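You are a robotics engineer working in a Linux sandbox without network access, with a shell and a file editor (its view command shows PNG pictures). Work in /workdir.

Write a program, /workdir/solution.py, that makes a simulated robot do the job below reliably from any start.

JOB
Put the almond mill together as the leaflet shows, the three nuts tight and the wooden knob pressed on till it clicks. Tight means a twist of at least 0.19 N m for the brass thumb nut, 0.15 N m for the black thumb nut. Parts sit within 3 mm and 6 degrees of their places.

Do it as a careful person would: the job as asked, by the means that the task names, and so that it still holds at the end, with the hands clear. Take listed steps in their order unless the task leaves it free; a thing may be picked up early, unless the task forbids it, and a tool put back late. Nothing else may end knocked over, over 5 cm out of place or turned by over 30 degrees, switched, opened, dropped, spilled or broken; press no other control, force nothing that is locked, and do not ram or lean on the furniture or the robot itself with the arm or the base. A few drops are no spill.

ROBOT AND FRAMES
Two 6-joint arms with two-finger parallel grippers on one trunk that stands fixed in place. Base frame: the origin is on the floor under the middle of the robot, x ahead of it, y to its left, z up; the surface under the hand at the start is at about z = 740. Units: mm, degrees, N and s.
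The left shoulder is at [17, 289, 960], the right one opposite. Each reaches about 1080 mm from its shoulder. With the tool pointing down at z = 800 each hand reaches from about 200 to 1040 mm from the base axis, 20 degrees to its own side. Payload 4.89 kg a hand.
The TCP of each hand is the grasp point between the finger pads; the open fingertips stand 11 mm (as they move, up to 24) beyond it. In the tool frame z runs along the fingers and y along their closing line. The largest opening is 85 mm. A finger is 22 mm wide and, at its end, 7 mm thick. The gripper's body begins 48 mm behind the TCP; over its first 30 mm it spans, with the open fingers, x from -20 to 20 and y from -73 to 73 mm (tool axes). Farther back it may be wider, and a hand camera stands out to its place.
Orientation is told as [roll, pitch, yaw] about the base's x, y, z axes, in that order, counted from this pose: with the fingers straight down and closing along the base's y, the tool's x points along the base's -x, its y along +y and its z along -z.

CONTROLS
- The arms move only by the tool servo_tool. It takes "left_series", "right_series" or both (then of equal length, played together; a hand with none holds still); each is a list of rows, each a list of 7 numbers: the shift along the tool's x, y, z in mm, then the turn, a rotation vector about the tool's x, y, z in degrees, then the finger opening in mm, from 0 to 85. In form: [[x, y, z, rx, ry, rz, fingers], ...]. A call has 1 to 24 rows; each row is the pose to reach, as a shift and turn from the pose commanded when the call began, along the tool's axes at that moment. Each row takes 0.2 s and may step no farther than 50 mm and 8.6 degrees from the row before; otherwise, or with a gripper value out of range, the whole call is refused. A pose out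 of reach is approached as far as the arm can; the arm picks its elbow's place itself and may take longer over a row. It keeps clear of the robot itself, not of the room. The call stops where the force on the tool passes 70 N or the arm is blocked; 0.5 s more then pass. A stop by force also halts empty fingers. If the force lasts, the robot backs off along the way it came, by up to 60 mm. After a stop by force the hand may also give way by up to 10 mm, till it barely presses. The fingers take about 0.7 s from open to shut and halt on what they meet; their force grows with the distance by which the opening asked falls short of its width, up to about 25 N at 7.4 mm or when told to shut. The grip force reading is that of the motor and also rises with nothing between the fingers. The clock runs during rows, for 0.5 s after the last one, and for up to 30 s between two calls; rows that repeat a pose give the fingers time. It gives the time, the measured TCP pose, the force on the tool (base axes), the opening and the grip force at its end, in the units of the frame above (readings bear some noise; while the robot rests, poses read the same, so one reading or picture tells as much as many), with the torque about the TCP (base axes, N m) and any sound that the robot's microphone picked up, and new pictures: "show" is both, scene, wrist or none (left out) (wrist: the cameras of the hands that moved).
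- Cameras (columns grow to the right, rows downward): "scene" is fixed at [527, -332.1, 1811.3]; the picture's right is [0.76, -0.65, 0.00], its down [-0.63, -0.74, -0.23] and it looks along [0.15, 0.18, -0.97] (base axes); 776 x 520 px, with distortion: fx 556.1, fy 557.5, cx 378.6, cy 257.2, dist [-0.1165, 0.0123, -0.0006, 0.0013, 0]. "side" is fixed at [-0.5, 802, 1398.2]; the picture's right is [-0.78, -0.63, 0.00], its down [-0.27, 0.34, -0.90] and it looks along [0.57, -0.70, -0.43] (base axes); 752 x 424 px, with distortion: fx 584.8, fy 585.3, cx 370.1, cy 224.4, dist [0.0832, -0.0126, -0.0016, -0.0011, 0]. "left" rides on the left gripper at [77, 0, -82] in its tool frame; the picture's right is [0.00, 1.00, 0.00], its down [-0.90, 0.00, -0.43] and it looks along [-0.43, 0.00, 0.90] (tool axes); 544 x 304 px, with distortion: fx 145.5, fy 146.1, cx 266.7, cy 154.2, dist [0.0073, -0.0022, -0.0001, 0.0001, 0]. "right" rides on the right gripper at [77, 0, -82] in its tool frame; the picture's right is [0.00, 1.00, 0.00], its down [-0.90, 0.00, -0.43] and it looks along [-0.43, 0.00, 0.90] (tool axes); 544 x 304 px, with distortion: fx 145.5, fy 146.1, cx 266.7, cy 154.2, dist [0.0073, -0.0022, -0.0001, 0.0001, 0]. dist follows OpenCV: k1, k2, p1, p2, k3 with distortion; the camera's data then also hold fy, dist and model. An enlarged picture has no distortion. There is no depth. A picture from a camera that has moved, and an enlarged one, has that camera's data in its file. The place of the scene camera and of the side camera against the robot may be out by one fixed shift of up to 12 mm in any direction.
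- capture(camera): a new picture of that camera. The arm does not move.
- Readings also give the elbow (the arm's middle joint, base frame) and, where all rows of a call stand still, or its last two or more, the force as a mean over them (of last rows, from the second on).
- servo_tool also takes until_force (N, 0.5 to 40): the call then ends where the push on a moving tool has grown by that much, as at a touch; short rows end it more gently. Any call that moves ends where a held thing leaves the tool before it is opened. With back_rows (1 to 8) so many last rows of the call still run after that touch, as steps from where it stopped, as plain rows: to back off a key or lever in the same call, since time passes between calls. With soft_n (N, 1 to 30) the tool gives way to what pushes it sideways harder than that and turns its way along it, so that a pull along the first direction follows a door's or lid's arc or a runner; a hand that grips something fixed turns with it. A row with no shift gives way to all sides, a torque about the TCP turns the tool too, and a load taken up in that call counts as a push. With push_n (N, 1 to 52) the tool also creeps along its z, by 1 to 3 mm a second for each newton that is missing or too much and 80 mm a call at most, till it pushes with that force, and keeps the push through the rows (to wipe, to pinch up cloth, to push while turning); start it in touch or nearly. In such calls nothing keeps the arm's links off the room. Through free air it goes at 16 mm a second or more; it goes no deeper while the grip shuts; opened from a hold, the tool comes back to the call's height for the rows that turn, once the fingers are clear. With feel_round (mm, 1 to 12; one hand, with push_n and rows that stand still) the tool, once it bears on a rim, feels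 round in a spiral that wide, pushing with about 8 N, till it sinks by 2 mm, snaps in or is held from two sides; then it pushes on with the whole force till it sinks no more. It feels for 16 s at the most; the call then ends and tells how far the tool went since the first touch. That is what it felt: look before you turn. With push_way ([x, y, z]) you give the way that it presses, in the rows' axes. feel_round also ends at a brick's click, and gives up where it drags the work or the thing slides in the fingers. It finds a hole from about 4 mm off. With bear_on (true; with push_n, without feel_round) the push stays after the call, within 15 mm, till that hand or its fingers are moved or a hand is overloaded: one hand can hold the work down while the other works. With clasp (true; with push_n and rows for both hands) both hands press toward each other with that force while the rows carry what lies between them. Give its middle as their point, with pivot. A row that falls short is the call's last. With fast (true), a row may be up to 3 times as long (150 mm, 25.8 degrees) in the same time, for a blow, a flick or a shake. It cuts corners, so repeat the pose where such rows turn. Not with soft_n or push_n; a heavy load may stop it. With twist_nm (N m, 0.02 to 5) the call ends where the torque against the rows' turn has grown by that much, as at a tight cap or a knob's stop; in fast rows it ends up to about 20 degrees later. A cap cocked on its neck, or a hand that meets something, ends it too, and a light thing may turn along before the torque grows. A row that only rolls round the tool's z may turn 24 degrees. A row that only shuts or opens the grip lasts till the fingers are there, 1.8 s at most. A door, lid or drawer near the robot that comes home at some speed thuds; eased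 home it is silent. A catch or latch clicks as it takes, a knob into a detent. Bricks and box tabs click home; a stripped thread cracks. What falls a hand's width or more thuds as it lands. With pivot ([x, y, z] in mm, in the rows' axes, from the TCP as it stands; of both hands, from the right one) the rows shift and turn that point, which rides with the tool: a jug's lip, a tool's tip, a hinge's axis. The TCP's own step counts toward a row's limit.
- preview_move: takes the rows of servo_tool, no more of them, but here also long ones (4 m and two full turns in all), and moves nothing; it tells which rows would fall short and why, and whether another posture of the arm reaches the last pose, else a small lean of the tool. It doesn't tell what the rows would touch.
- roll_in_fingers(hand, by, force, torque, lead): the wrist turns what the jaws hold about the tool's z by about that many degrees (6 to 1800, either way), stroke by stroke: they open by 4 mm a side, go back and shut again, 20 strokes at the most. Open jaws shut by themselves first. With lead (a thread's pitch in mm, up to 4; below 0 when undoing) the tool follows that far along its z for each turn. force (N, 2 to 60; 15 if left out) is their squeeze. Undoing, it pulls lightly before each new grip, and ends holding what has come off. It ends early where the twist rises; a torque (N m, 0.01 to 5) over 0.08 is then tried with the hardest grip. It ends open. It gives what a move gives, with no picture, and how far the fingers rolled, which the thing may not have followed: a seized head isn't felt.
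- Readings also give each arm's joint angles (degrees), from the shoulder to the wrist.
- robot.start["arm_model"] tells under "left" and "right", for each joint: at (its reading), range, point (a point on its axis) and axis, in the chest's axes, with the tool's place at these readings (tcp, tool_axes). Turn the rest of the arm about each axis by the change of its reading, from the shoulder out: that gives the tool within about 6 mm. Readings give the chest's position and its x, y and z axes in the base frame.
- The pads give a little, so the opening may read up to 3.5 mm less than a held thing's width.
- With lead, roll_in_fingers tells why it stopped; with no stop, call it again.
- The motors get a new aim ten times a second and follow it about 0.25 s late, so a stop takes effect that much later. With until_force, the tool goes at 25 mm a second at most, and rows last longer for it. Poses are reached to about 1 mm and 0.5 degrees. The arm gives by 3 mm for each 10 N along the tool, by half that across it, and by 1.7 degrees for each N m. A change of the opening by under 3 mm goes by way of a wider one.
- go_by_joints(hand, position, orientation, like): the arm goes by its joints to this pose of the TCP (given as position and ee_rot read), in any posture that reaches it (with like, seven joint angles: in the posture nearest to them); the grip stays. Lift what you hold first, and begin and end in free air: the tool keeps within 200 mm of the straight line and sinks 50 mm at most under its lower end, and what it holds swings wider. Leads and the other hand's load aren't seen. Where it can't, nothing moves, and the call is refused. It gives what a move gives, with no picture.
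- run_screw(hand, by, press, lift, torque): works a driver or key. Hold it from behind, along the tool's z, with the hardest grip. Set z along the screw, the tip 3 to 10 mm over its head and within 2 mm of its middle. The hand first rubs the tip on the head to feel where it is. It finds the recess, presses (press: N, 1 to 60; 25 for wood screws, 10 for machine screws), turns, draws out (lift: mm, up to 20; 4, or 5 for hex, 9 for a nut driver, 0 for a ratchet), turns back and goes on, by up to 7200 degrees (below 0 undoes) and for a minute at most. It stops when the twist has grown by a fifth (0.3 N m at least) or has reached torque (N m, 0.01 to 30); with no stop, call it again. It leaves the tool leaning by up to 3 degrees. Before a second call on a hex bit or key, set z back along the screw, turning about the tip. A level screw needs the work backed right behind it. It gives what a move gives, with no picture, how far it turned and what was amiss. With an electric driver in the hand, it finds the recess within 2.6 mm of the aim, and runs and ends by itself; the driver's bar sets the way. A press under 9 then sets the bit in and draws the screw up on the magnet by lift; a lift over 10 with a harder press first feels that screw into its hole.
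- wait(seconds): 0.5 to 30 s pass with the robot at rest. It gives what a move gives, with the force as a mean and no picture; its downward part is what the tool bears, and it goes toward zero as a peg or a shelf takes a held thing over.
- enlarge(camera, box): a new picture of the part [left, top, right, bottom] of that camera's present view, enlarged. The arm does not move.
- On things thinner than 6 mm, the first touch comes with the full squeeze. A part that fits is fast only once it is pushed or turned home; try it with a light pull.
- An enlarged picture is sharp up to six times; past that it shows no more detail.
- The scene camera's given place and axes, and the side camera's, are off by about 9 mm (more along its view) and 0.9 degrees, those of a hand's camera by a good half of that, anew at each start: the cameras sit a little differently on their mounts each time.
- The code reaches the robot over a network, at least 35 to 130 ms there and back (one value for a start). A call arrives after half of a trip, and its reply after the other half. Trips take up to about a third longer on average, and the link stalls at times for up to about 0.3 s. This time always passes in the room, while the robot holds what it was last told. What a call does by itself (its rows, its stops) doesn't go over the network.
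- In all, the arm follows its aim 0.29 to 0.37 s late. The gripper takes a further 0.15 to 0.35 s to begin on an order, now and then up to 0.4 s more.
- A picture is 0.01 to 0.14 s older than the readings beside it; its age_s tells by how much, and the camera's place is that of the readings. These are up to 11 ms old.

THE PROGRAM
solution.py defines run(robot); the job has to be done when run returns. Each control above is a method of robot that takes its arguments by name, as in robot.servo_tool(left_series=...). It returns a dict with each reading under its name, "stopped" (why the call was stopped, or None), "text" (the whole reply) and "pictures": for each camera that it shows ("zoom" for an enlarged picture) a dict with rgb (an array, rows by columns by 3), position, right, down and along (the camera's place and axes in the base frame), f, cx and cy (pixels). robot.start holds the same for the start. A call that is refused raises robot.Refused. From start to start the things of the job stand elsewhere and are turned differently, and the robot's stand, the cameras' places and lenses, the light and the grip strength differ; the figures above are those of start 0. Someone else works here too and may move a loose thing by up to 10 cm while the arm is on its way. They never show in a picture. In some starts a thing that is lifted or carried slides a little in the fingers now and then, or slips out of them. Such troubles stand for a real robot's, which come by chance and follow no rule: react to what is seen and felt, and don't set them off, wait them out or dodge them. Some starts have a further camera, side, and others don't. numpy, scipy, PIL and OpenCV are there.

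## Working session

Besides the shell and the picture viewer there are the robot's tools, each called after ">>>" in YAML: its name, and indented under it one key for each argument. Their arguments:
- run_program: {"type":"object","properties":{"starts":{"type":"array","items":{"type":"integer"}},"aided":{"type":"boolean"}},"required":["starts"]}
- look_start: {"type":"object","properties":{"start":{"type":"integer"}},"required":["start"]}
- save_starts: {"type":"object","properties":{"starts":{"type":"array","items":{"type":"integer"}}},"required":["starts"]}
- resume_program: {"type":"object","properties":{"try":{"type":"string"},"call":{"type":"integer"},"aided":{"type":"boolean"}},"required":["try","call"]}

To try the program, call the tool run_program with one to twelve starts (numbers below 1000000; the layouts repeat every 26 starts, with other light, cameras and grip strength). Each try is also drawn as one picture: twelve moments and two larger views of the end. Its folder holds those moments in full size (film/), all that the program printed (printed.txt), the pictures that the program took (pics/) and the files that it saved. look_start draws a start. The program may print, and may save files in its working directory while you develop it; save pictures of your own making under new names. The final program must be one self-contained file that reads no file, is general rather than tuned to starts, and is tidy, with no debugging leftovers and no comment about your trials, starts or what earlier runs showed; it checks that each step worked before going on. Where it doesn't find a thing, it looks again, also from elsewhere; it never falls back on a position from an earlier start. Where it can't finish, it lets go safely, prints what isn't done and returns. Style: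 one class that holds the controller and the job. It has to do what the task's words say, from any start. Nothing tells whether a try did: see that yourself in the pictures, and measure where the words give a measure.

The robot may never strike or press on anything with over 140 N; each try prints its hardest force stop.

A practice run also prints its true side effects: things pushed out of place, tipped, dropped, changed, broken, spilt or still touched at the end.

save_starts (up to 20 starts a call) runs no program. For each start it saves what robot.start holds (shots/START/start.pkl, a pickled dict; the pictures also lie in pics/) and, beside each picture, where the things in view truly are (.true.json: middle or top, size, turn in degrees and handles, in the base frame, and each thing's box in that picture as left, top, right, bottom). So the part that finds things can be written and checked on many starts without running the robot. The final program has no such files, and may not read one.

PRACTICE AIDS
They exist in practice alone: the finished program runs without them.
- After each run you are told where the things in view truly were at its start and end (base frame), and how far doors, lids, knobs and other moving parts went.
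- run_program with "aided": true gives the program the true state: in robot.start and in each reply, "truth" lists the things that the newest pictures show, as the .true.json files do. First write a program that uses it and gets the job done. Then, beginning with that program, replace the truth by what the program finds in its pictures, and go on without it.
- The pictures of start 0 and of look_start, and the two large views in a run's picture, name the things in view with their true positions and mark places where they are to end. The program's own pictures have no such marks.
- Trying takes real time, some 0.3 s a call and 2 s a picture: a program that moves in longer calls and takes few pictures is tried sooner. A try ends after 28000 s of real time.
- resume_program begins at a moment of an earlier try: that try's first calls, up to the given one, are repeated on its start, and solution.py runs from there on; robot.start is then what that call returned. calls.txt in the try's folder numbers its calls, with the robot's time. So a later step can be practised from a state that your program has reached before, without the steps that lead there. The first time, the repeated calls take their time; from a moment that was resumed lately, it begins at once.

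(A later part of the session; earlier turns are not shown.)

```bash
cd /workdir/dev; ls; wc -l src/*
```

```text
a.png
b.png
base.py
body.pkl
c.png
cal0.py
cal1.py
col0.py
d.png
dims.py
dims2.py
e1.py
e2.py
e3.py
e4.py
e5.py
e6.py
e7.py
e8.py
ed.py
fake.py
g0.png
g1.png
geo.py
harness.py
ld.py
leaf.png
leaf_a.png
leaf_b.png
leaf_c.png
m.py
mk.sh
mosaic.py
room0.py
shapes0.py
sr.py
src
src_v0
src_v1
src_v2
src_v3
src_v4
src_v5
sv.py
t0.py
t1.py
t10.py
t2.py
t3.py
t4.py
t5.py
t6.py
t7.py
t8.py
t9.py
tr.py
u.py
why.py
x1.py
x10.py
x2.py
x3.py
x4.py
x5.py
x6.py
x7.py
x8.py
x9.py
xlib.py
   199 src/a_geo.py
   149 src/b_parts.py
   151 src/c_vision.py
   289 src/d_survey.py
   571 src/e_ctrl.py
   243 src/f_find.py
   720 src/g_job.py
  2322 total
```

```bash
cd /workdir/dev; sed -n 1,620p src/g_job.py
```

```text
    # ------------------------------------------------------------ bringing parts

    def movable(self):
        return [t for t in self.things if t.seat is None and not among(t.kind, (BLOCK, SPINDLE))]

    def blockers(self, cost, keep):
        """As few loose parts as must go for cost(things to ignore) to be finite. None if that would not help."""
        blockers = [t for t in self.movable() if t is not keep]
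        if cost(blockers) == np.inf:
            return None
        for thing in sorted(blockers, key=lambda t: -t.kind.form.radius):
            rest = [t for t in blockers if t is not thing]
            blockers = rest if cost(rest) < np.inf else blockers
        return blockers

    def stuck(self, thing):
        """Whether not even a makeshift grip can get at the thing."""
        thing.cramped = thing.cramped or self.picking(thing) == np.inf
        return self.picking(thing) == np.inf

    def free_up(self, thing):
        """Sets aside the parts that keep the fingers from the thing or, if there are none, the thing itself."""
        if thing.rough and self.picking(thing) == np.inf and self.inspect(thing):
            return
        blockers = self.blockers(partial(self.picking, thing), thing)
        if blockers is None or any(map(self.stuck, blockers)):
            thing.cramped = True
            blockers = self.blockers(partial(self.picking, thing), thing)
        for other in blockers or ():
            self.set_aside(other)
        if thing.cramped or not blockers:
            self.set_aside(thing)

    def fetch(self, thing, goals, place_cost, hands=SIDES):
        """Takes the thing in a grip that suits one of the goals, making room or setting it down elsewhere if need be."""
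        for _ in range(8):
            plan = self.plan(thing, goals, place_cost, hands)
            if plan is None:
                self.free_up(thing)
            elif self.take(thing, plan):
                return plan
        raise Trouble(f"no way to take the {thing.kind.name}")

    def room_at(self, points, ignore):
        """How far each point is from the nearest thing."""
        return np.min([gap(solid, apply(inv(thing.pose), points)) for thing in [*self.room, *self.strangers, *self.things]
                       if not among(thing, ignore) for solid in thing.kind.form.solids], axis=0)

    def from_edge(self, points):
        return -apply(inv(self.front_edge), points)[..., 0]

    def free_spots(self, thing):
        """A few places on the bench with room all round, best in the reach of both hands, the best first."""
        spots = lattice(np.arange(380, 860, 25), np.arange(-450, 260, 25), [self.table_height() + 4])
        reserved = [gap(BODY_AND_LANE, apply(inv(at), spots)) for at in [self.body.pose, *self.track]]
        room = np.min([self.room_at(spots, [thing]), self.from_edge(spots) - 30, *reserved], axis=0) - thing.kind.form.radius
        cost = length(spots - thing.pose[:3, 3]) / 8 + length(spots[:, :2] - [560, -40]) / 8 - np.minimum(room, 80)
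        for hand in SIDES:
            cost += 60 * (self.posture(hand, [shift(*spot + 70 * UP) @ DOWN for spot in spots]).reach < 3)
        cost += 100 * (length(spots - thing.pose[:3, 3]) < 40)
        chosen = []
        for k in np.argsort(cost):
            if room[k] > 15 and len(chosen) < 4 and all(length(spots[k] - spot) > 90 for spot in chosen):
                chosen.append(spots[k] - [0, 0, 4])
        return chosen

    @staticmethod
    def resting(kind, rest, spot):
        """The poses in which a part can lie on the spot in this way."""
        return [lying(kind, rest, spot, yaw) @ spin(a) for yaw in range(0, 360, 30)
                for a in range(0, 360, 15 if kind.grip_x is None and not stands(rest) else 360)]

    def set_aside(self, thing):
        """Moves a part to a free spot, as near to upright as one grip can bring it."""
        if self.stuck(thing) and thing.rough:
            self.inspect(thing)
        for rest, spot in product(thing.kind.rests, self.free_spots(thing)):
            for _ in range(3):
                plan = self.plan(thing, self.resting(thing.kind, rest, spot), self.lowering_cost(thing, 50))
                if plan is None:
                    break
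                if self.take(thing, plan):
                    return self.put_down(plan.hand, plan.goal)
        raise Trouble(f"no way to move the {thing.kind.name}")

    def put_back(self, hand):
        """Sets what the hand holds down on a free spot."""
        thing = self.load[hand]
        cost = self.lowering_cost(thing, 50)
        for rest, spot in product(thing.kind.rests, self.free_spots(thing)):
            least, goal = min(((cost(hand, at, inv(thing.held)) + length(untwist(inv(thing.pose) @ at)[3:]) / 60, at)
                               for at in self.resting(thing.kind, rest, spot)), key=lambda pair: pair[0])
            if least < np.inf:
                return self.put_down(hand, goal)
        raise Trouble(f"no place to set the {thing.kind.name} down")

    def holding(self, hand, at):
        """The tool pose that holds the load at this pose."""
        return at @ inv(self.load[hand].held)

    def put_down(self, hand, goal):
        self.travel(hand, self.holding(hand, raised(goal, 45)))
        self.check_hold(hand)
        self.line(hand, self.holding(hand, raised(goal, 8)))
        self.touch(hand, self.holding(hand, raised(goal, -2)), 4, 3)
        thing = self.load[hand]
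        self.let_go(hand, 50)
        thing.pose, thing.cramped, thing.rough = goal, False, True

    def loose(self, kind):
        """The loose part of this kind that is easiest to bring to the body."""
        found = self.on_bench(kind) or self.search_for(kind)
        return min(found, key=lambda t: (len(found) > 1 and self.picking(t) == np.inf,
                                         length((t.pose - self.body.pose)[:3, 3]) - 1000 * t.pose[2, 2]))

    def built(self, kind):
        return next(t for t in self.things if t.kind is kind and t.seat is not None)

    def hold_over(self, hand, seat, lift):
        """Carries the load to lift mm over its seat and takes fresh bearings there."""
        self.travel(hand, self.holding(hand, raised(self.body.pose @ seat, lift)))
        self.find_mill(hand)
        self.check_hold(hand)
        self.tare(hand)

    def bring(self, kind, seat, lift, upright=False):
        """Fetches a part and holds it over its seat. Returns the hand and the seat, turned as it suits."""
        thing = self.loose(kind)
        goals = [self.body.pose @ seat @ spin(a) for a in range(0, 360, kind.turns or 15)]
        plan = self.fetch(thing, goals, self.lowering_cost(thing, lift, upright))
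        seat = inv(self.body.pose) @ plan.goal
        self.hold_over(plan.hand, seat, lift)
        return plan.hand, seat

    # ------------------------------------------------------------ feeling parts into place

    def tare(self, hand):
        self.call("wait", seconds=0.5)
        self.free_force[hand] = self.force(hand)

    def aim(self, hand, goal, point=(0, 0, 0), back=UP):
        """Brings a point of the tool to its place, as exactly as the joints resolve across the way back."""
        self.line(hand, shift(*3 * back) @ goal)
        for k in range(4):
            miss = apply(goal, point) - apply(self.tool(hand), point)
            if k and length(np.cross(miss, back)) < 0.3:
                break
            self.line(hand, shift(*miss + 2 * (k % 2) * back) @ self.tool(hand))

    def probe(self, hand, step):
        """Moves the tool by so little that it cannot press hard, and returns the push that it then meets."""
        goal = shift(*step) @ self.tool(hand)
        self.play(hand, self.between(hand, [self.tool(hand), goal], 3) + [goal] * 2)
        return (self.free_force[hand] - self.force(hand)) @ unit(step)

    def to_go(self, hand, at, back=UP):
        """How far the load still is from this pose, along the way back."""
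        return (self.load[hand].pose - at)[:3, 3] @ back

    def advance(self, hand, at, short, back=UP):
        """Moves the load straight on until it is short mm from this pose."""
        for _ in range(4):
            way = self.to_go(hand, at, back) - short
            if way < 2 or not self.touch(hand, shift(*-way * back) @ self.tool(hand), 6):
                return
            if (self.force(hand) - self.free_force[hand]) @ back > 5:
                break
        raise Trouble(f"the {self.load[hand].kind.name} met something")

    def feel_past(self, hand, at, catch, turns=(), back=UP):
        """Eases the load past a rim that lies catch mm before its place, and returns that place as it was felt."""
        thing = self.load[hand]
        across = unit(np.cross(back, [0.6, 0.8, 0] if back[2] else UP))
        ring = [np.cos(a) * across + np.sin(a) * np.cross(back, across) for a in np.radians([0, 180, 60, 240, 120, 300])]
        tries = [np.zeros(6), *([0, 0, 0, 0, 0, a] for a in turns), *([*r * d, 0, 0, 0] for r in (0.9, 1.8) for d in ring)]
        self.advance(hand, at, catch + 6, back)
        steers = 3
        while tries:
            change = tries.pop(0)
            tried = nudged(at, change)
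            self.aim(hand, self.holding(hand, shift(*(catch + 2.5) * back) @ tried), thing.held[:3, 3], back)
            step = self.to_go(hand, at, back) - catch + 1.6
            for _ in range(4):
                if self.probe(hand, -step * back) > 4.2:
                    break
                if self.to_go(hand, at, back) < catch - 2.8:
                    return tried
                step = 2.0
            sideways = np.cross(back, np.cross(self.force(hand) - self.free_force[hand], back))
            self.say("  caught", thing.kind.name, self.n, catch, np.array(change, float), round(self.to_go(hand, at, back), 1), self.force(hand) - self.free_force[hand], self.true_off(thing, at))  # DEV
            if steers and length(sideways) > 1.5:
                steers -= 1
                tries.insert(0, np.add(change, [*unit(sideways), 0, 0, 0]))
            self.line(hand, shift(*7 * back) @ self.tool(hand))
            self.check_hold(hand)
        raise Trouble(f"the {thing.kind.name} does not go on")

    def press_home(self, hand, at, back=UP, push=2.0):
        """Takes the load the last of the way and makes sure that it bears on its seat with this push."""
        self.advance(hand, at, 3, back)
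        step = self.to_go(hand, at, back) + 1.0
        for _ in range(2 + round(push / 2)):
            if self.probe(hand, -step * back) > push:
                break
            step = 1.4
        if not -2 - push / 2 < self.to_go(hand, at, back) < 2:
            raise Trouble(f"the {self.load[hand].kind.name} does not reach its seat")

    def settle(self, thing, seat):
        """Counts the thing as part of the mill, at this pose on the body."""
        thing.seat, thing.pose, thing.margin = seat, self.body.pose @ seat, 1.0
        thing.stage = thing.stage or self.stage

    def check_seated(self, hand, thing):
        """Looks whether the part is in its place, and notes how the spindle's squares are turned."""
        def fit_turned(angle):
            at = self.fit_on_level(view, thing, 3, 6 * (kind.turns == 90), thing.pose @ spin(angle)).pose
            sigma = [1, 1, 1, 1, 1, 2 * bool(kind.turns)]
            return refine(view, self.edges(view, thing, at), partial(in_space, at), sigma, (6, 4, 2.5, 2))

        kind = thing.kind
        view = self.look_at(hand, thing, 8, 1.5 * KNURL_BLUR)
        fit = max(map(fit_turned, range(0, 90, 10 if kind is SPINDLE else 90)), key=lambda fit: fit.support)
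        off = untwist(inv(thing.pose) @ fit.pose)
        self.say("  seen", kind.name, off, round(fit.support, 2), fit.count, self.true_off(thing, thing.pose))  # DEV
        if fit.support < 0.3 or abs(off[2]) > 2.5:
            raise Trouble(f"the {kind.name} is not in its place")
        if kind is SPINDLE:
            self.settle(thing, thing.seat @ spin(off[5]))

    def lower_onto(self, kind, seat, entry, catches, turns=()):
        """Lowers a part onto its seat. It is clear entry mm above that, and could catch at the heights given."""
        hand, seat = self.bring(kind, seat, entry + 25)
        thing, at = self.load[hand], self.body.pose @ seat
        self.line(hand, self.holding(hand, raised(at, entry + 6)))
        for catch in catches:
            at = self.feel_past(hand, at, catch, turns if catch == catches[-1] else ())
        self.press_home(hand, at)
        self.let_go(hand, entry + 35)
        self.settle(thing, seat @ spin(untwist(inv(self.body.pose @ seat) @ at)[5]))
        return hand, thing

    def stack(self, kind, seat, entry, catches, turns=()):
        thing = self.left_on_mill(kind, seat, entry)
        off = thing and untwist(inv(self.body.pose @ seat) @ thing.pose)
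        if thing and abs(off[2]) < 2:
            self.settle(thing, seat @ spin(off[5]))
        else:
            self.check_seated(*self.lower_onto(kind, seat, entry, catches, turns))

    # ------------------------------------------------------------ the drawer

    def drawer_cost(self, drawer, ignore=()):
        """A place_cost for bringing the drawer down before its slot and sliding it half in."""
        def cost(hand, goal, grip):
            stroke = [goal @ shift(x, 0, z) @ grip for x, z in ((-91, 60), (-91, 30), (-91, 2), (-65, 2), (-36, 2))]
            if self.posture(hand, stroke).room.min() < 0:
                return np.inf
            load = Rec(kind=DRAWER, held=inv(grip))
            return (crowding(self.gaps(hand, stroke, release_opening(DRAWER.width), ignore=[drawer, *ignore]))
                    + crowding(self.gaps(hand, stroke, DRAWER.width, load, ignore=[drawer, self.body, *ignore]))
                    + 1.5 * (grip[0, 0] < 0))
        return cost

    def slide_mill(self, suits):
        """Slides the body away from what stands before its slot, to where suits(things to ignore) is finite."""
        def way_cost(way):
            swept = np.vstack([footprint + k * way for k in np.linspace(0.2, 1, 5)])
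            if self.room_at(swept, [body, *self.movable()]).min() < 5 or self.from_edge(swept).min() < 40:
                return np.inf
            self.move_body(shift(*way - 15 * unit(way)) @ start)
            least = suits(self.movable())
            self.move_body(start)
            return least + length(way) / 30

        def grip_cost(choice):
            hand, tool = choice
            stroke = [shift(*k * way + h * UP) @ tool for k in (0, 0.5, 1) for h in (0, 60, 130)]
            return (crowding(self.gaps(hand, stroke, FULL_OPENING, ignore=[body]))
                    + self.pick_cost(hand, body, inv(start) @ tool))

        body, start = self.body, self.body.pose
        footprint = apply(start, lattice(span(85, 17), span(60, 15), [3]))
        ways = [(start @ spin(a))[:3, 1] * d for a in (0, 30, -30) for d in range(40, 220, 20)]
        way = cheapest(ways, way_cost, "no place for the mill with room before its slot")
< truncated lines 286-334 >
...."""
        drawer = self.built(DRAWER)
        self.find_mill(hand)
        view, at = self.look_at(hand, drawer, 8), drawer.pose
        fit = match(view, self.edges(view, drawer, at), [at], span(8, 0.5)[:, None] * at[:3, 0], 0.5,
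                    in_space, [2, 0.7, 0.5, 0.3, 1, 1])
        if fit.support < 0.4:
            raise Trouble("the flour drawer is not in its slot")
        self.settle(drawer, inv(self.body.pose) @ fit.pose)
        self.say("  drawer", untwist(inv(DRAWER_SEAT) @ drawer.seat), fit.support)  # DEV
        return -(inv(DRAWER_SEAT) @ drawer.seat)[0, 3]

    def shut_drawer(self):
        """Takes the drawer by its knob and eases it home."""
        def cost(choice):
            hand, grip = choice
            stroke = [drawer.pose @ shift(z=45) @ grip, drawer.pose @ grip, self.body.pose @ DRAWER_SEAT @ grip]
            return (crowding(self.gaps(hand, stroke, 30, ignore=[drawer])) + 3 * (1 + grip[2, 2])
                    + length((stroke[0] - self.tool(hand))[:3, 3]) / 300 + 0.5 * (grip[0, 0] > 0))

        drawer = self.built(DRAWER)
        grips = [pointing((-22, 0, 20.8), around, sign * tilt) @ shift(z=8 - finger_tip(DRAWER_KNOB))
                 for tilt in (0, 15, 30, 45) for around, sign in ((0, 1), (180, -1))]
        hand, grip = cheapest(product(SIDES, grips), cost, "no way to reach the drawer's knob")
        self.park(self.other(hand))
        self.travel(hand, raised(drawer.pose @ grip, 45), 30)
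        self.find_drawer(hand)
        self.close_on(hand, drawer, drawer.pose @ grip, 45 * UP, DRAWER_KNOB)
        self.tare(hand)
        home = self.body.pose @ DRAWER_SEAT
        self.press_home(hand, home, -home[:3, 0], 7.5)
        self.let_go(hand, 45)
        self.settle(drawer, DRAWER_SEAT)
        if self.find_drawer(hand) > 1.8:
            raise Trouble("the flour drawer is not shut")

    def fit_drawer(self):
        drawer = self.left_on_mill(DRAWER, DRAWER_SEAT, 45, np.array([0.0, -1.0, 0.0]))
        if drawer:
            self.settle(drawer, inv(self.body.pose) @ drawer.pose)
        else:
            self.slide_drawer_in()
        self.shut_drawer()

    # ------------------------------------------------------------ the nuts

    def start_nut(self, hand, seat, entry, thread):
        """Slips the nut over its stud as far as the thread, and centres the open fingers round it."""
        nut, at = self.load[hand], self.body.pose @ seat
        self.line(hand, self.holding(hand, raised(at, entry + 6)))
        self.press_home(hand, raised(self.feel_past(hand, at, entry), thread))
        self.let_go(hand, 3)
        self.settle(nut, seat)
        self.aim(hand, self.nut_grip(nut, bearing(-self.tool(hand)[:3, 0]), thread))
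        return nut

    def reach_round(self, hand, nut, height=0.0):
        """Brings the open fingers round a nut that is height mm up its stud."""
        grip = self.nut_grip(nut, self.posture(hand, [self.nut_grip(nut, 0)]).heading[0], height)
        self.travel(hand, raised(grip, 45), nut.kind.width + 10)
        if self.touch(hand, grip, 6):
            raise Trouble(f"the fingers do not get round the {nut.kind.name}")

    @staticmethod
    def nut_grip(nut, yaw, height=0.0):
        return pointing(apply(nut.pose, [0, 0, height + nut.kind.floor + finger_tip(nut.kind.width)]), yaw)

    def tighten(self, hand, nut, torque):
        """Runs the nut down in long strokes of the wrist, then pulls it up to well over the torque."""
        width = nut.kind.width
        for _ in range(12):
            self.wind_back(hand)
            self.set_fingers(hand, width - 6)
            if abs(self.width(hand) - width) > 3:
                raise Trouble(f"the {nut.kind.name} is not between the fingers")
            feed = np.clip((self.tool(hand) - self.nut_grip(nut, 0))[2, 3], 0, PITCH * STROKE / 360)
            tight = self.roll(hand, STROKE, feed, twist_nm=0.08)["stopped"] and self.pull_up(hand, torque)
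            self.set_fingers(hand, width + 8)
            if tight:
                return
        raise Trouble(f"the {nut.kind.name} does not get tight")

    def wind_back(self, hand):
        self.roll(hand, self.posture(hand, [self.tool(hand)]).roll[0] - STROKE / 2)

    def pull_up(self, hand, torque):
        """Twists a seated nut harder, and tells whether it has taken more than the torque."""
        reply = self.call("roll_in_fingers", hand=hand, by=200, torque=torque + 0.08, lead=PITCH)
        self.opening[hand] = self.width(hand)
        if "torque asked" in (reply["stopped"] or ""):
            return True
        # A weak grip slips on the knurl short of that margin: a slow stroke shows what the nut does bear.
        self.wind_back(hand)
        self.set_fingers(hand, 0)
        return bool(self.roll(hand, 70, step=3, twist_nm=torque + 0.025)["stopped"])

    def nut_on_stud(self, kind, seat):
        """A nut that is on its stud already, with how far up; else None and 0."""
        nut = self.left_on_mill(kind, seat, 10)
        height = nut and (inv(self.body.pose @ seat) @ nut.pose)[2, 3]
        if not nut or height > 8.5:
            return None, 0.0
        self.settle(nut, seat)
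        return nut, max(height, 0.0)

    def fit_brass_nut(self, post):
        seat = shift(post, 0, 152)
        nut, height = self.nut_on_stud(BRASS_NUT, seat)
        if nut:
            turning = self.lowering_cost(nut, 40)
            hand = cheapest(SIDES, lambda h: turning(h, self.nut_grip(nut, 0), shift()) - SIDES[h] * nut.pose[1, 3] / 1000,
                            "no hand reaches the brass thumb nut")
            self.park(self.other(hand))
            self.reach_round(hand, nut, height)
        else:
            hand, seat = self.bring(BRASS_NUT, seat, 36, upright=True)
            nut = self.start_nut(hand, seat, 11, 6)
        self.tighten(hand, nut, BRASS_TORQUE)
        self.line(hand, raised(self.tool(hand), 45))
        self.find_mill(hand)
        self.check_seated(hand, nut)

    # ------------------------------------------------------------ crank, black nut and knob

    @staticmethod
    def drooping(at, turn, droop):
        """A level crank's pose turned about the spindle and tipped over the collar's rim."""
        return at @ spin(turn) @ pose((14, 0, 0), pitch=droop) @ shift(-14)

    def plan_steadying(self, at, play=3):
        """The best way to hold the far end of the crank at this pose while the other hand turns the black nut."""
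        def cost(choice):
            hand, grip = choice
            turner, hub = self.other(hand), apply(at, [0, 0, 38])
            ends = [at, *(self.drooping(at, turn, CRANK_DROOP) for turn in (play, -play))]
            stroke = [end @ grip @ shift(z=-d) for end in ends for d in (0, 25, 50)]
            own = crowding(self.gaps(hand, stroke, 36, ignore=[t for t in self.things if t.kind is CRANK]))
            if own == np.inf:
                return own
            heading = self.posture(turner, [pointing(hub, 0)]).heading[0]
            sweep = [pointing(hub + h * UP, heading + a) for a in span(160, 20) for h in (0, 30)]
            return own + crowding(self.gaps(turner, sweep, 38, ignore=self.mill(), beside=stroke[0])) + 3 * (1 + grip[2, 2])

        grips = [pointing((74, 0, 3.7), around, sign * tilt) @ shift(z=12 - finger_tip(CRANK.width))
                 for tilt in (55, 65, 75) for around, sign in ((0, -1), (180, 1))]
        return min((Rec(cost=cost(c), hand=c[0], grip=c[1]) for c in product(SIDES, grips)), key=lambda p: p.cost)

    def swing_crank(self):
        """Turns the loose crank by its hub, without passing a brass nut, to where a hand can get at its far end."""
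        def turn_cost(turn):
            return self.plan_steadying(crank.pose @ spin(turn), 6).cost + abs(turn) / 60

        def grip_cost(choice):
            hand, tool = choice
            stroke = [raised(tool, h) @ spin(-k * turn) for k in (0, 0.5, 1) for h in (0, 45)]
            return crowding(self.gaps(hand, stroke, 34, ignore=[crank])) + length((tool - self.tool(hand))[:3, 3]) / 400

        crank = self.built(CRANK)
        angle = bearing(crank.seat[:3, 0])
        turn = cheapest(np.copysign(np.arange(45, 140, 10), angle) - angle, turn_cost, "no hand could steady the crank")
        tools = [crank.pose @ pointing((0, 0, 2.5 + finger_tip(CRANK.width)), around) for around in (0, 180)]
        hand, tool = cheapest(product(SIDES, tools), grip_cost, "no way to reach the crank's hub")
        self.park(self.other(hand))
        self.travel(hand, raised(tool, 45), 34)
        self.close_on(hand, crank, tool, 45 * UP, CRANK.width)
        self.roll(hand, -turn, step=8, twist_nm=0.4)
        self.let_go(hand, 70)
        self.set_crank(angle + turn)
        self.find_crank(hand, 30)
        self.park(hand)

    def fit_crank(self):
        square_end = self.built(SPINDLE).seat @ shift(z=123.5)
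        seats = sorted((square_end @ spin(a) for a in range(0, 360, 90)),
                       key=lambda s: abs(wrap(bearing(s[:3, 0]) - ROOMY_BEARING)))
        self.placing = [(CRANK.form, seat) for seat in seats]
        if among(CRANK, self.missing()):
            hand, crank = self.look_over(apply(self.body.pose @ square_end, [0, 0, 40])), make_thing(CRANK, shift())
            self.settle(crank, seats[0])
            self.things.append(crank)
            try:
                self.find_crank(hand, 190)
                return
            except Trouble:
                self.things.pop()
        seat = next((s for s in seats if self.plan_steadying(self.body.pose @ s, 6).cost < np.inf), seats[0])
        hand, _ = self.lower_onto(CRANK, seat, 20, [19, 6.8], turns=(10, -10, 20, -20, 30, -30))
        self.find_crank(hand, 20)

    def set_crank(self, angle):
        self.settle(self.built(CRANK), pose((0, 0, self.built(CRANK).seat[2, 3]), angle))
        for knob in (t for t in self.mill() if t.kind is KNOB):
            self.settle(knob, self.built(CRANK).seat @ KNOB_ON_CRANK)

    def find_crank(self, hand, turn):
        """Looks at how the crank is turned, and returns its pose as it droops and leans with the spindle."""
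        crank = self.built(CRANK)
        drooping = partial(self.drooping, crank.pose)
        view = self.look(hand, np.vstack([apply(drooping(a, 0), CRANK.form.skin) for a in span(turn, 30)]), 12)
        shifts = level_shifts(2.4, 0.8)
        droops = [0, 1.5] if any(t.kind is BLACK_NUT for t in self.mill()) else np.arange(0, CRANK_DROOP + 4, 2)
        at, _ = max((search(view, self.edges(view, crank, drooping(around, np.mean(droops))),
                            [drooping(*x) for x in lattice(around + span(10, 1), droops)], shifts, 0.8)
                     for around in span(turn - 10, 20)), key=lambda pair: pair[1])
        fit = match(view, self.edges(view, crank, at), [at @ pose(pitch=a, yaw=b) for a, b in lattice(span(2, 1), span(1, 1))],
                    lattice(span(1.8, 0.6), span(1.8, 0.6), span(0.6, 0.6)), 0.6, in_space, [1, 1, 0.5, 1, 2, 2])
        self.say("  crank", untwist(inv(crank.pose) @ fit.pose), round(fit.support, 2), fit.count, self.true_off(crank, fit.pose))  # DEV
        if fit.support < 0.45:
            self.stage = crank.stage
            raise Trouble("the crank is not on the spindle")
        self.set_crank(bearing((inv(self.body.pose) @ fit.pose)[:3, 0]))
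        return fit.pose

    def steady_crank(self, helper, grip, drooping):
        """Takes hold of the crank's far end and lifts it level."""
        crank, tool = self.built(CRANK), drooping @ grip
        self.travel(helper, tool @ shift(z=-50), 36)
        crank.pose = drooping
        self.close_on(helper, crank, tool, -50 * tool[:3, 2], CRANK.width)
        self.line(helper, self.holding(helper, self.body.pose @ crank.seat), 3)

    def fit_black_nut(self):
        """One hand holds the crank level, so that the spindle cannot turn, while the other screws the nut on."""
        seat = shift(z=180.4)
        nut, height = self.nut_on_stud(BLACK_NUT, seat)
        if self.plan_steadying(self.built(CRANK).pose).cost == np.inf:
            self.swing_crank()
        steady = self.plan_steadying(self.built(CRANK).pose)
        if steady.cost == np.inf:
            raise Trouble("no hand could steady the crank")
        hand, helper = self.other(steady.hand), steady.hand
        if nut:
            self.park(helper)
            self.travel(hand, self.nut_grip(nut, 0, 70), 40)
            self.steady_crank(helper, steady.grip, self.find_crank(hand, 20))
            self.reach_round(hand, nut, height)
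        else:
            nut = self.loose(BLACK_NUT)
            goals = [self.body.pose @ seat @ spin(a) for a in range(0, 360, 15)]
            seat = inv(self.body.pose) @ self.fetch(nut, goals, self.lowering_cost(nut, 37, upright=True), [hand]).goal
            self.hold_over(hand, seat, 70)
            self.steady_crank(helper, steady.grip, self.find_crank(hand, 20))
            self.hold_over(hand, seat, 37)
            self.start_nut(hand, seat, 12.2, 7.3)
        self.tighten(hand, nut, BLACK_TORQUE)
        self.line(hand, raised(self.tool(hand), 45))
        self.let_go(helper, 0)
        self.line(helper, self.tool(helper) @ shift(z=-50))
        self.park(helper)
        self.find_mill(hand)
        self.check_seated(hand, nut)

    def turn_crank(self):
        """Turns the crank, by the black nut, to where the leaflet shows it."""
        nut = self.built(BLACK_NUT)
        hand = self.look_over(nut.pose[:3, 3])
        for _ in range(4):
            self.find_crank(hand, 30)
            turn = wrap(CRANK_BEARING - bearing(self.built(CRANK).seat[:3, 0]))
            if abs(turn) < 3:
                return
            turn = np.clip(turn, -140, 140)
            self.reach_round(hand, nut)
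            self.set_fingers(hand, nut.kind.width - 6)
            stuck = self.roll(hand, -turn, twist_nm=0.1)["stopped"]
            self.set_fingers(hand, nut.kind.width + 10)
            self.line(hand, raised(self.tool(hand), 70))
            if stuck:
                break
            self.set_crank(bearing(self.built(CRANK).seat[:3, 0]) + turn)
        raise Trouble("the crank does not turn to its place")

    def fit_knob(self):
        seat = self.built(CRANK).seat @ KNOB_ON_CRANK
        knob, self.heard = self.left_on_mill(KNOB, seat, 17), ""
        if knob is None:
            hand, seat = self.bring(KNOB, seat, 42)
            knob, at = self.load[hand], self.body.pose @ seat
            at[:3, 3] = (self.find_crank(hand, 20) @ KNOB_ON_CRANK)[:3, 3]
            self.line(hand, self.holding(hand, raised(at, 23)))
            at = self.feel_past(hand, at, 16.6)
            self.advance(hand, at, 6)
            for _ in range(7):
                if self.heard or self.probe(hand, -2 * UP) > 13:
                    break
            self.let_go(hand, 60)
        self.settle(knob, self.built(CRANK).seat @ KNOB_ON_CRANK)
```

```bash
cd /workdir/dev; sed -n 284,336p src/g_job.py; echo ......; sed -n 620,720p src/g_job.py
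```

```text
        ways = [(start @ spin(a))[:3, 1] * d for a in (0, 30, -30) for d in range(40, 220, 20)]
        way = cheapest(ways, way_cost, "no place for the mill with room before its slot")
        self.track = [shift(*k * way) @ start for k in (0.5, 1)]
        for thing in self.movable():
            points = apply(thing.pose, thing.kind.form.skin)
            if min(cdist(footprint + k * way, points).min() for k in (0.5, 1)) < 22:
                self.set_aside(thing)
        self.track = []
        socket = apply(start, [0, 0, BODY.floor + finger_tip(BODY.width)])
        tools = [pointing(socket, bearing(way) + a) for a in (90, -90, 65, -65, 115, -115)]
        hand, tool = cheapest(product(SIDES, tools), grip_cost, "no way to take hold of the mill body")
        self.park(self.other(hand))
        self.travel(hand, raised(tool, 130), self.open_for(body, inv(start) @ tool))
        self.find_mill(hand)
        self.close_on(hand, body, body.pose @ inv(start) @ tool, 130 * UP, BODY.width)
        self.touch(hand, shift(*way) @ self.tool(hand), 35)
        self.exits[hand] = [self.tool(hand)[:3, 3] + 130 * UP]
        self.let_go(hand, 130)
        self.move_body(pose([*body.pose[:2, 3], start[2, 3]], bearing(start[:3, 0])))
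        self.find_body()

    def make_room_for(self, drawer):
        def cost(ignore):
            home, sliding = self.body.pose @ DRAWER_SEAT, self.drawer_cost(drawer, ignore)
            return min(sliding(hand, home, grip.at) for hand in SIDES for grip in grips)

        grips = self.grips(make_thing(DRAWER, self.body.pose @ DRAWER_SEAT))[:6]
        if self.blockers(cost, drawer) is None:
            self.slide_mill(cost)
        for thing in self.blockers(cost, drawer) or ():
            self.set_aside(thing)

    def slide_drawer_in(self):
        drawer = self.loose(DRAWER)
        self.make_room_for(drawer)
        hand = self.fetch(drawer, [self.body.pose @ DRAWER_SEAT], self.drawer_cost(drawer)).hand
        self.hold_over(hand, DRAWER_SEAT @ shift(-91), 60)
        at = self.body.pose @ DRAWER_SEAT @ shift(z=3.1)
        back = -at[:3, 0]
        self.line(hand, self.holding(hand, at @ shift(-91, 0, 45)))
        self.advance(hand, at @ shift(-91), 0)
        self.exits[hand].insert(0, self.tool(hand)[:3, 3])
        at = self.feel_past(hand, at, 83.3, back=back)
        self.advance(hand, at, 36, back)
        self.probe(hand, -2 * UP)
        self.let_go(hand, 55)
        self.exits[hand] = []
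        self.settle(drawer, DRAWER_SEAT @ shift(-36))

    def find_drawer(self, hand):
        """Looks at how far the drawer stands out of its slot."""
        drawer = self.built(DRAWER)
        self.find_mill(hand)
......
        self.settle(knob, self.built(CRANK).seat @ KNOB_ON_CRANK)
        if not self.heard:
            self.thumb_home(knob)
        hand = self.look_over(apply(knob.pose, KNOB.form.middle))
        self.find_crank(hand, 20)
        self.check_seated(hand, knob)

    def thumb_home(self, knob):
        """Presses on the knob's top with the shut fingers."""
        hand = self.look_over(apply(knob.pose, KNOB.form.middle))
        top = apply(knob.pose, [0, 0, KNOB.form.hi[2] + finger_tip(0)])
        tool = pointing(top, self.posture(hand, [pointing(top, 0)]).heading[0])
        self.travel(hand, raised(tool, 30), 0)
        self.touch(hand, raised(tool, -12), 22, 2)
        self.line(hand, raised(tool, 30))

    # ------------------------------------------------------------ the whole job

    def steps(self):
        """The leaflet's steps in their order."""
        def cone():
            self.stack(CONE, self.built(SPINDLE).seat @ shift(z=19.2), 124, [104, 18],
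                       turns=[sign * angle for angle in range(5, 45, 5) for sign in (1, -1)])

        return [
            ("finding the parts", lambda: None),
            ("the drawer", self.fit_drawer),
            ("the lower bush", lambda: self.stack(BUSH, shift(z=47.5), 8, [7.3])),
            ("the spindle", lambda: self.stack(SPINDLE, pose((0, 0, 49.5), ROOMY_BEARING), 15, [14])),
            ("the cone", cone),
            ("the ring", lambda: self.stack(RING, shift(z=55.5), 137, [5])),
            ("the hopper", lambda: self.stack(HOPPER, shift(z=77.5), 115, [7.5])),
            ("the bridge", lambda: self.stack(BRIDGE, shift(z=144), 49, [18])),
            ("the first brass nut", lambda: self.fit_brass_nut(POST)),
            ("the second brass nut", lambda: self.fit_brass_nut(-POST)),
            ("the upper bush", lambda: self.stack(BUSH, shift(z=144), 49, [28.3, 7.3])),
            ("the red collar", lambda: self.stack(COLLAR, shift(z=161), 32, [11.3])),
            ("the crank", self.fit_crank),
            ("the black nut", self.fit_black_nut),
            ("turning the crank", self.turn_crank),
            ("the knob", self.fit_knob),
            ("turning the crank back", self.turn_crank),
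        ]

    def back_out(self, hand):
        """Takes a hand out of the work the way it came. It lets go of what is part of the mill or sticks there."""
        thing = self.load[hand]
        if thing and thing.seat is not None:
            self.let_go(hand, 0)
        elif not thing and self.width(hand) > self.opening[hand] + 1:
            self.set_fingers(hand, min(self.width(hand) + 8, FULL_OPENING))
        while self.exits[hand]:
            goal = shift(*self.exits[hand].pop(0) - self.tool(hand)[:3, 3]) @ self.tool(hand)
            if length((goal - self.tool(hand))[:3, 3]) > 3 and self.touch(hand, goal, 10, 20) and self.load[hand]:
                self.let_go(hand, 60)
                self.exits[hand] = []

    def withdraw(self):
        """Backs both hands out of the work, sets down what they hold and parks them."""
        for hand in sorted(SIDES, key=lambda h: -self.tool(h)[2, 3]):
            self.back_out(hand)
        for hand in sorted(SIDES, key=lambda h: bool(self.load[h])):
            if self.load[hand]:
                self.put_back(hand)
            self.park(hand)

    def leave(self):
        """Ends with empty hands, clear of the work."""
        for _ in range(3):
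            try:
                return self.withdraw()
            except (Trouble, self.robot.Refused) as trouble:
                print(f"While leaving: {trouble}")
                for hand in SIDES:
                    if self.load[hand]:
                        self.touch(hand, raised(self.tool(hand), self.table_height() - self.tool(hand)[2, 3]), 3)
                        self.let_go(hand, 60)

    def run(self):
        steps = self.steps()
        troubles, unsure = [0] * len(steps), self.body is None
        while self.stage < len(steps) and max(troubles) < ATTEMPTS:
            stage = self.stage
            try:
                if unsure:
                    self.withdraw()
                    self.survey()
                unsure = False
                steps[stage][1]()
                self.say("done", steps[stage][0], self.n, round(self.readings["clock"]))  # DEV
                self.stage, self.placing = stage + 1, []
            except (Trouble, self.robot.Refused) as trouble:
                print(f"Trouble with {steps[stage][0]}: {trouble}")
                self.say("  at", self.n, self.where())  # DEV
                troubles[stage] += 1
                unsure = True
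            if self.stop_here():  # DEV
                return  # DEV
        self.leave()
        undone = [name for name, _ in steps[self.stage:]]
        print("Not done: " + ", ".join(undone) if undone else "The mill is put together.")
```

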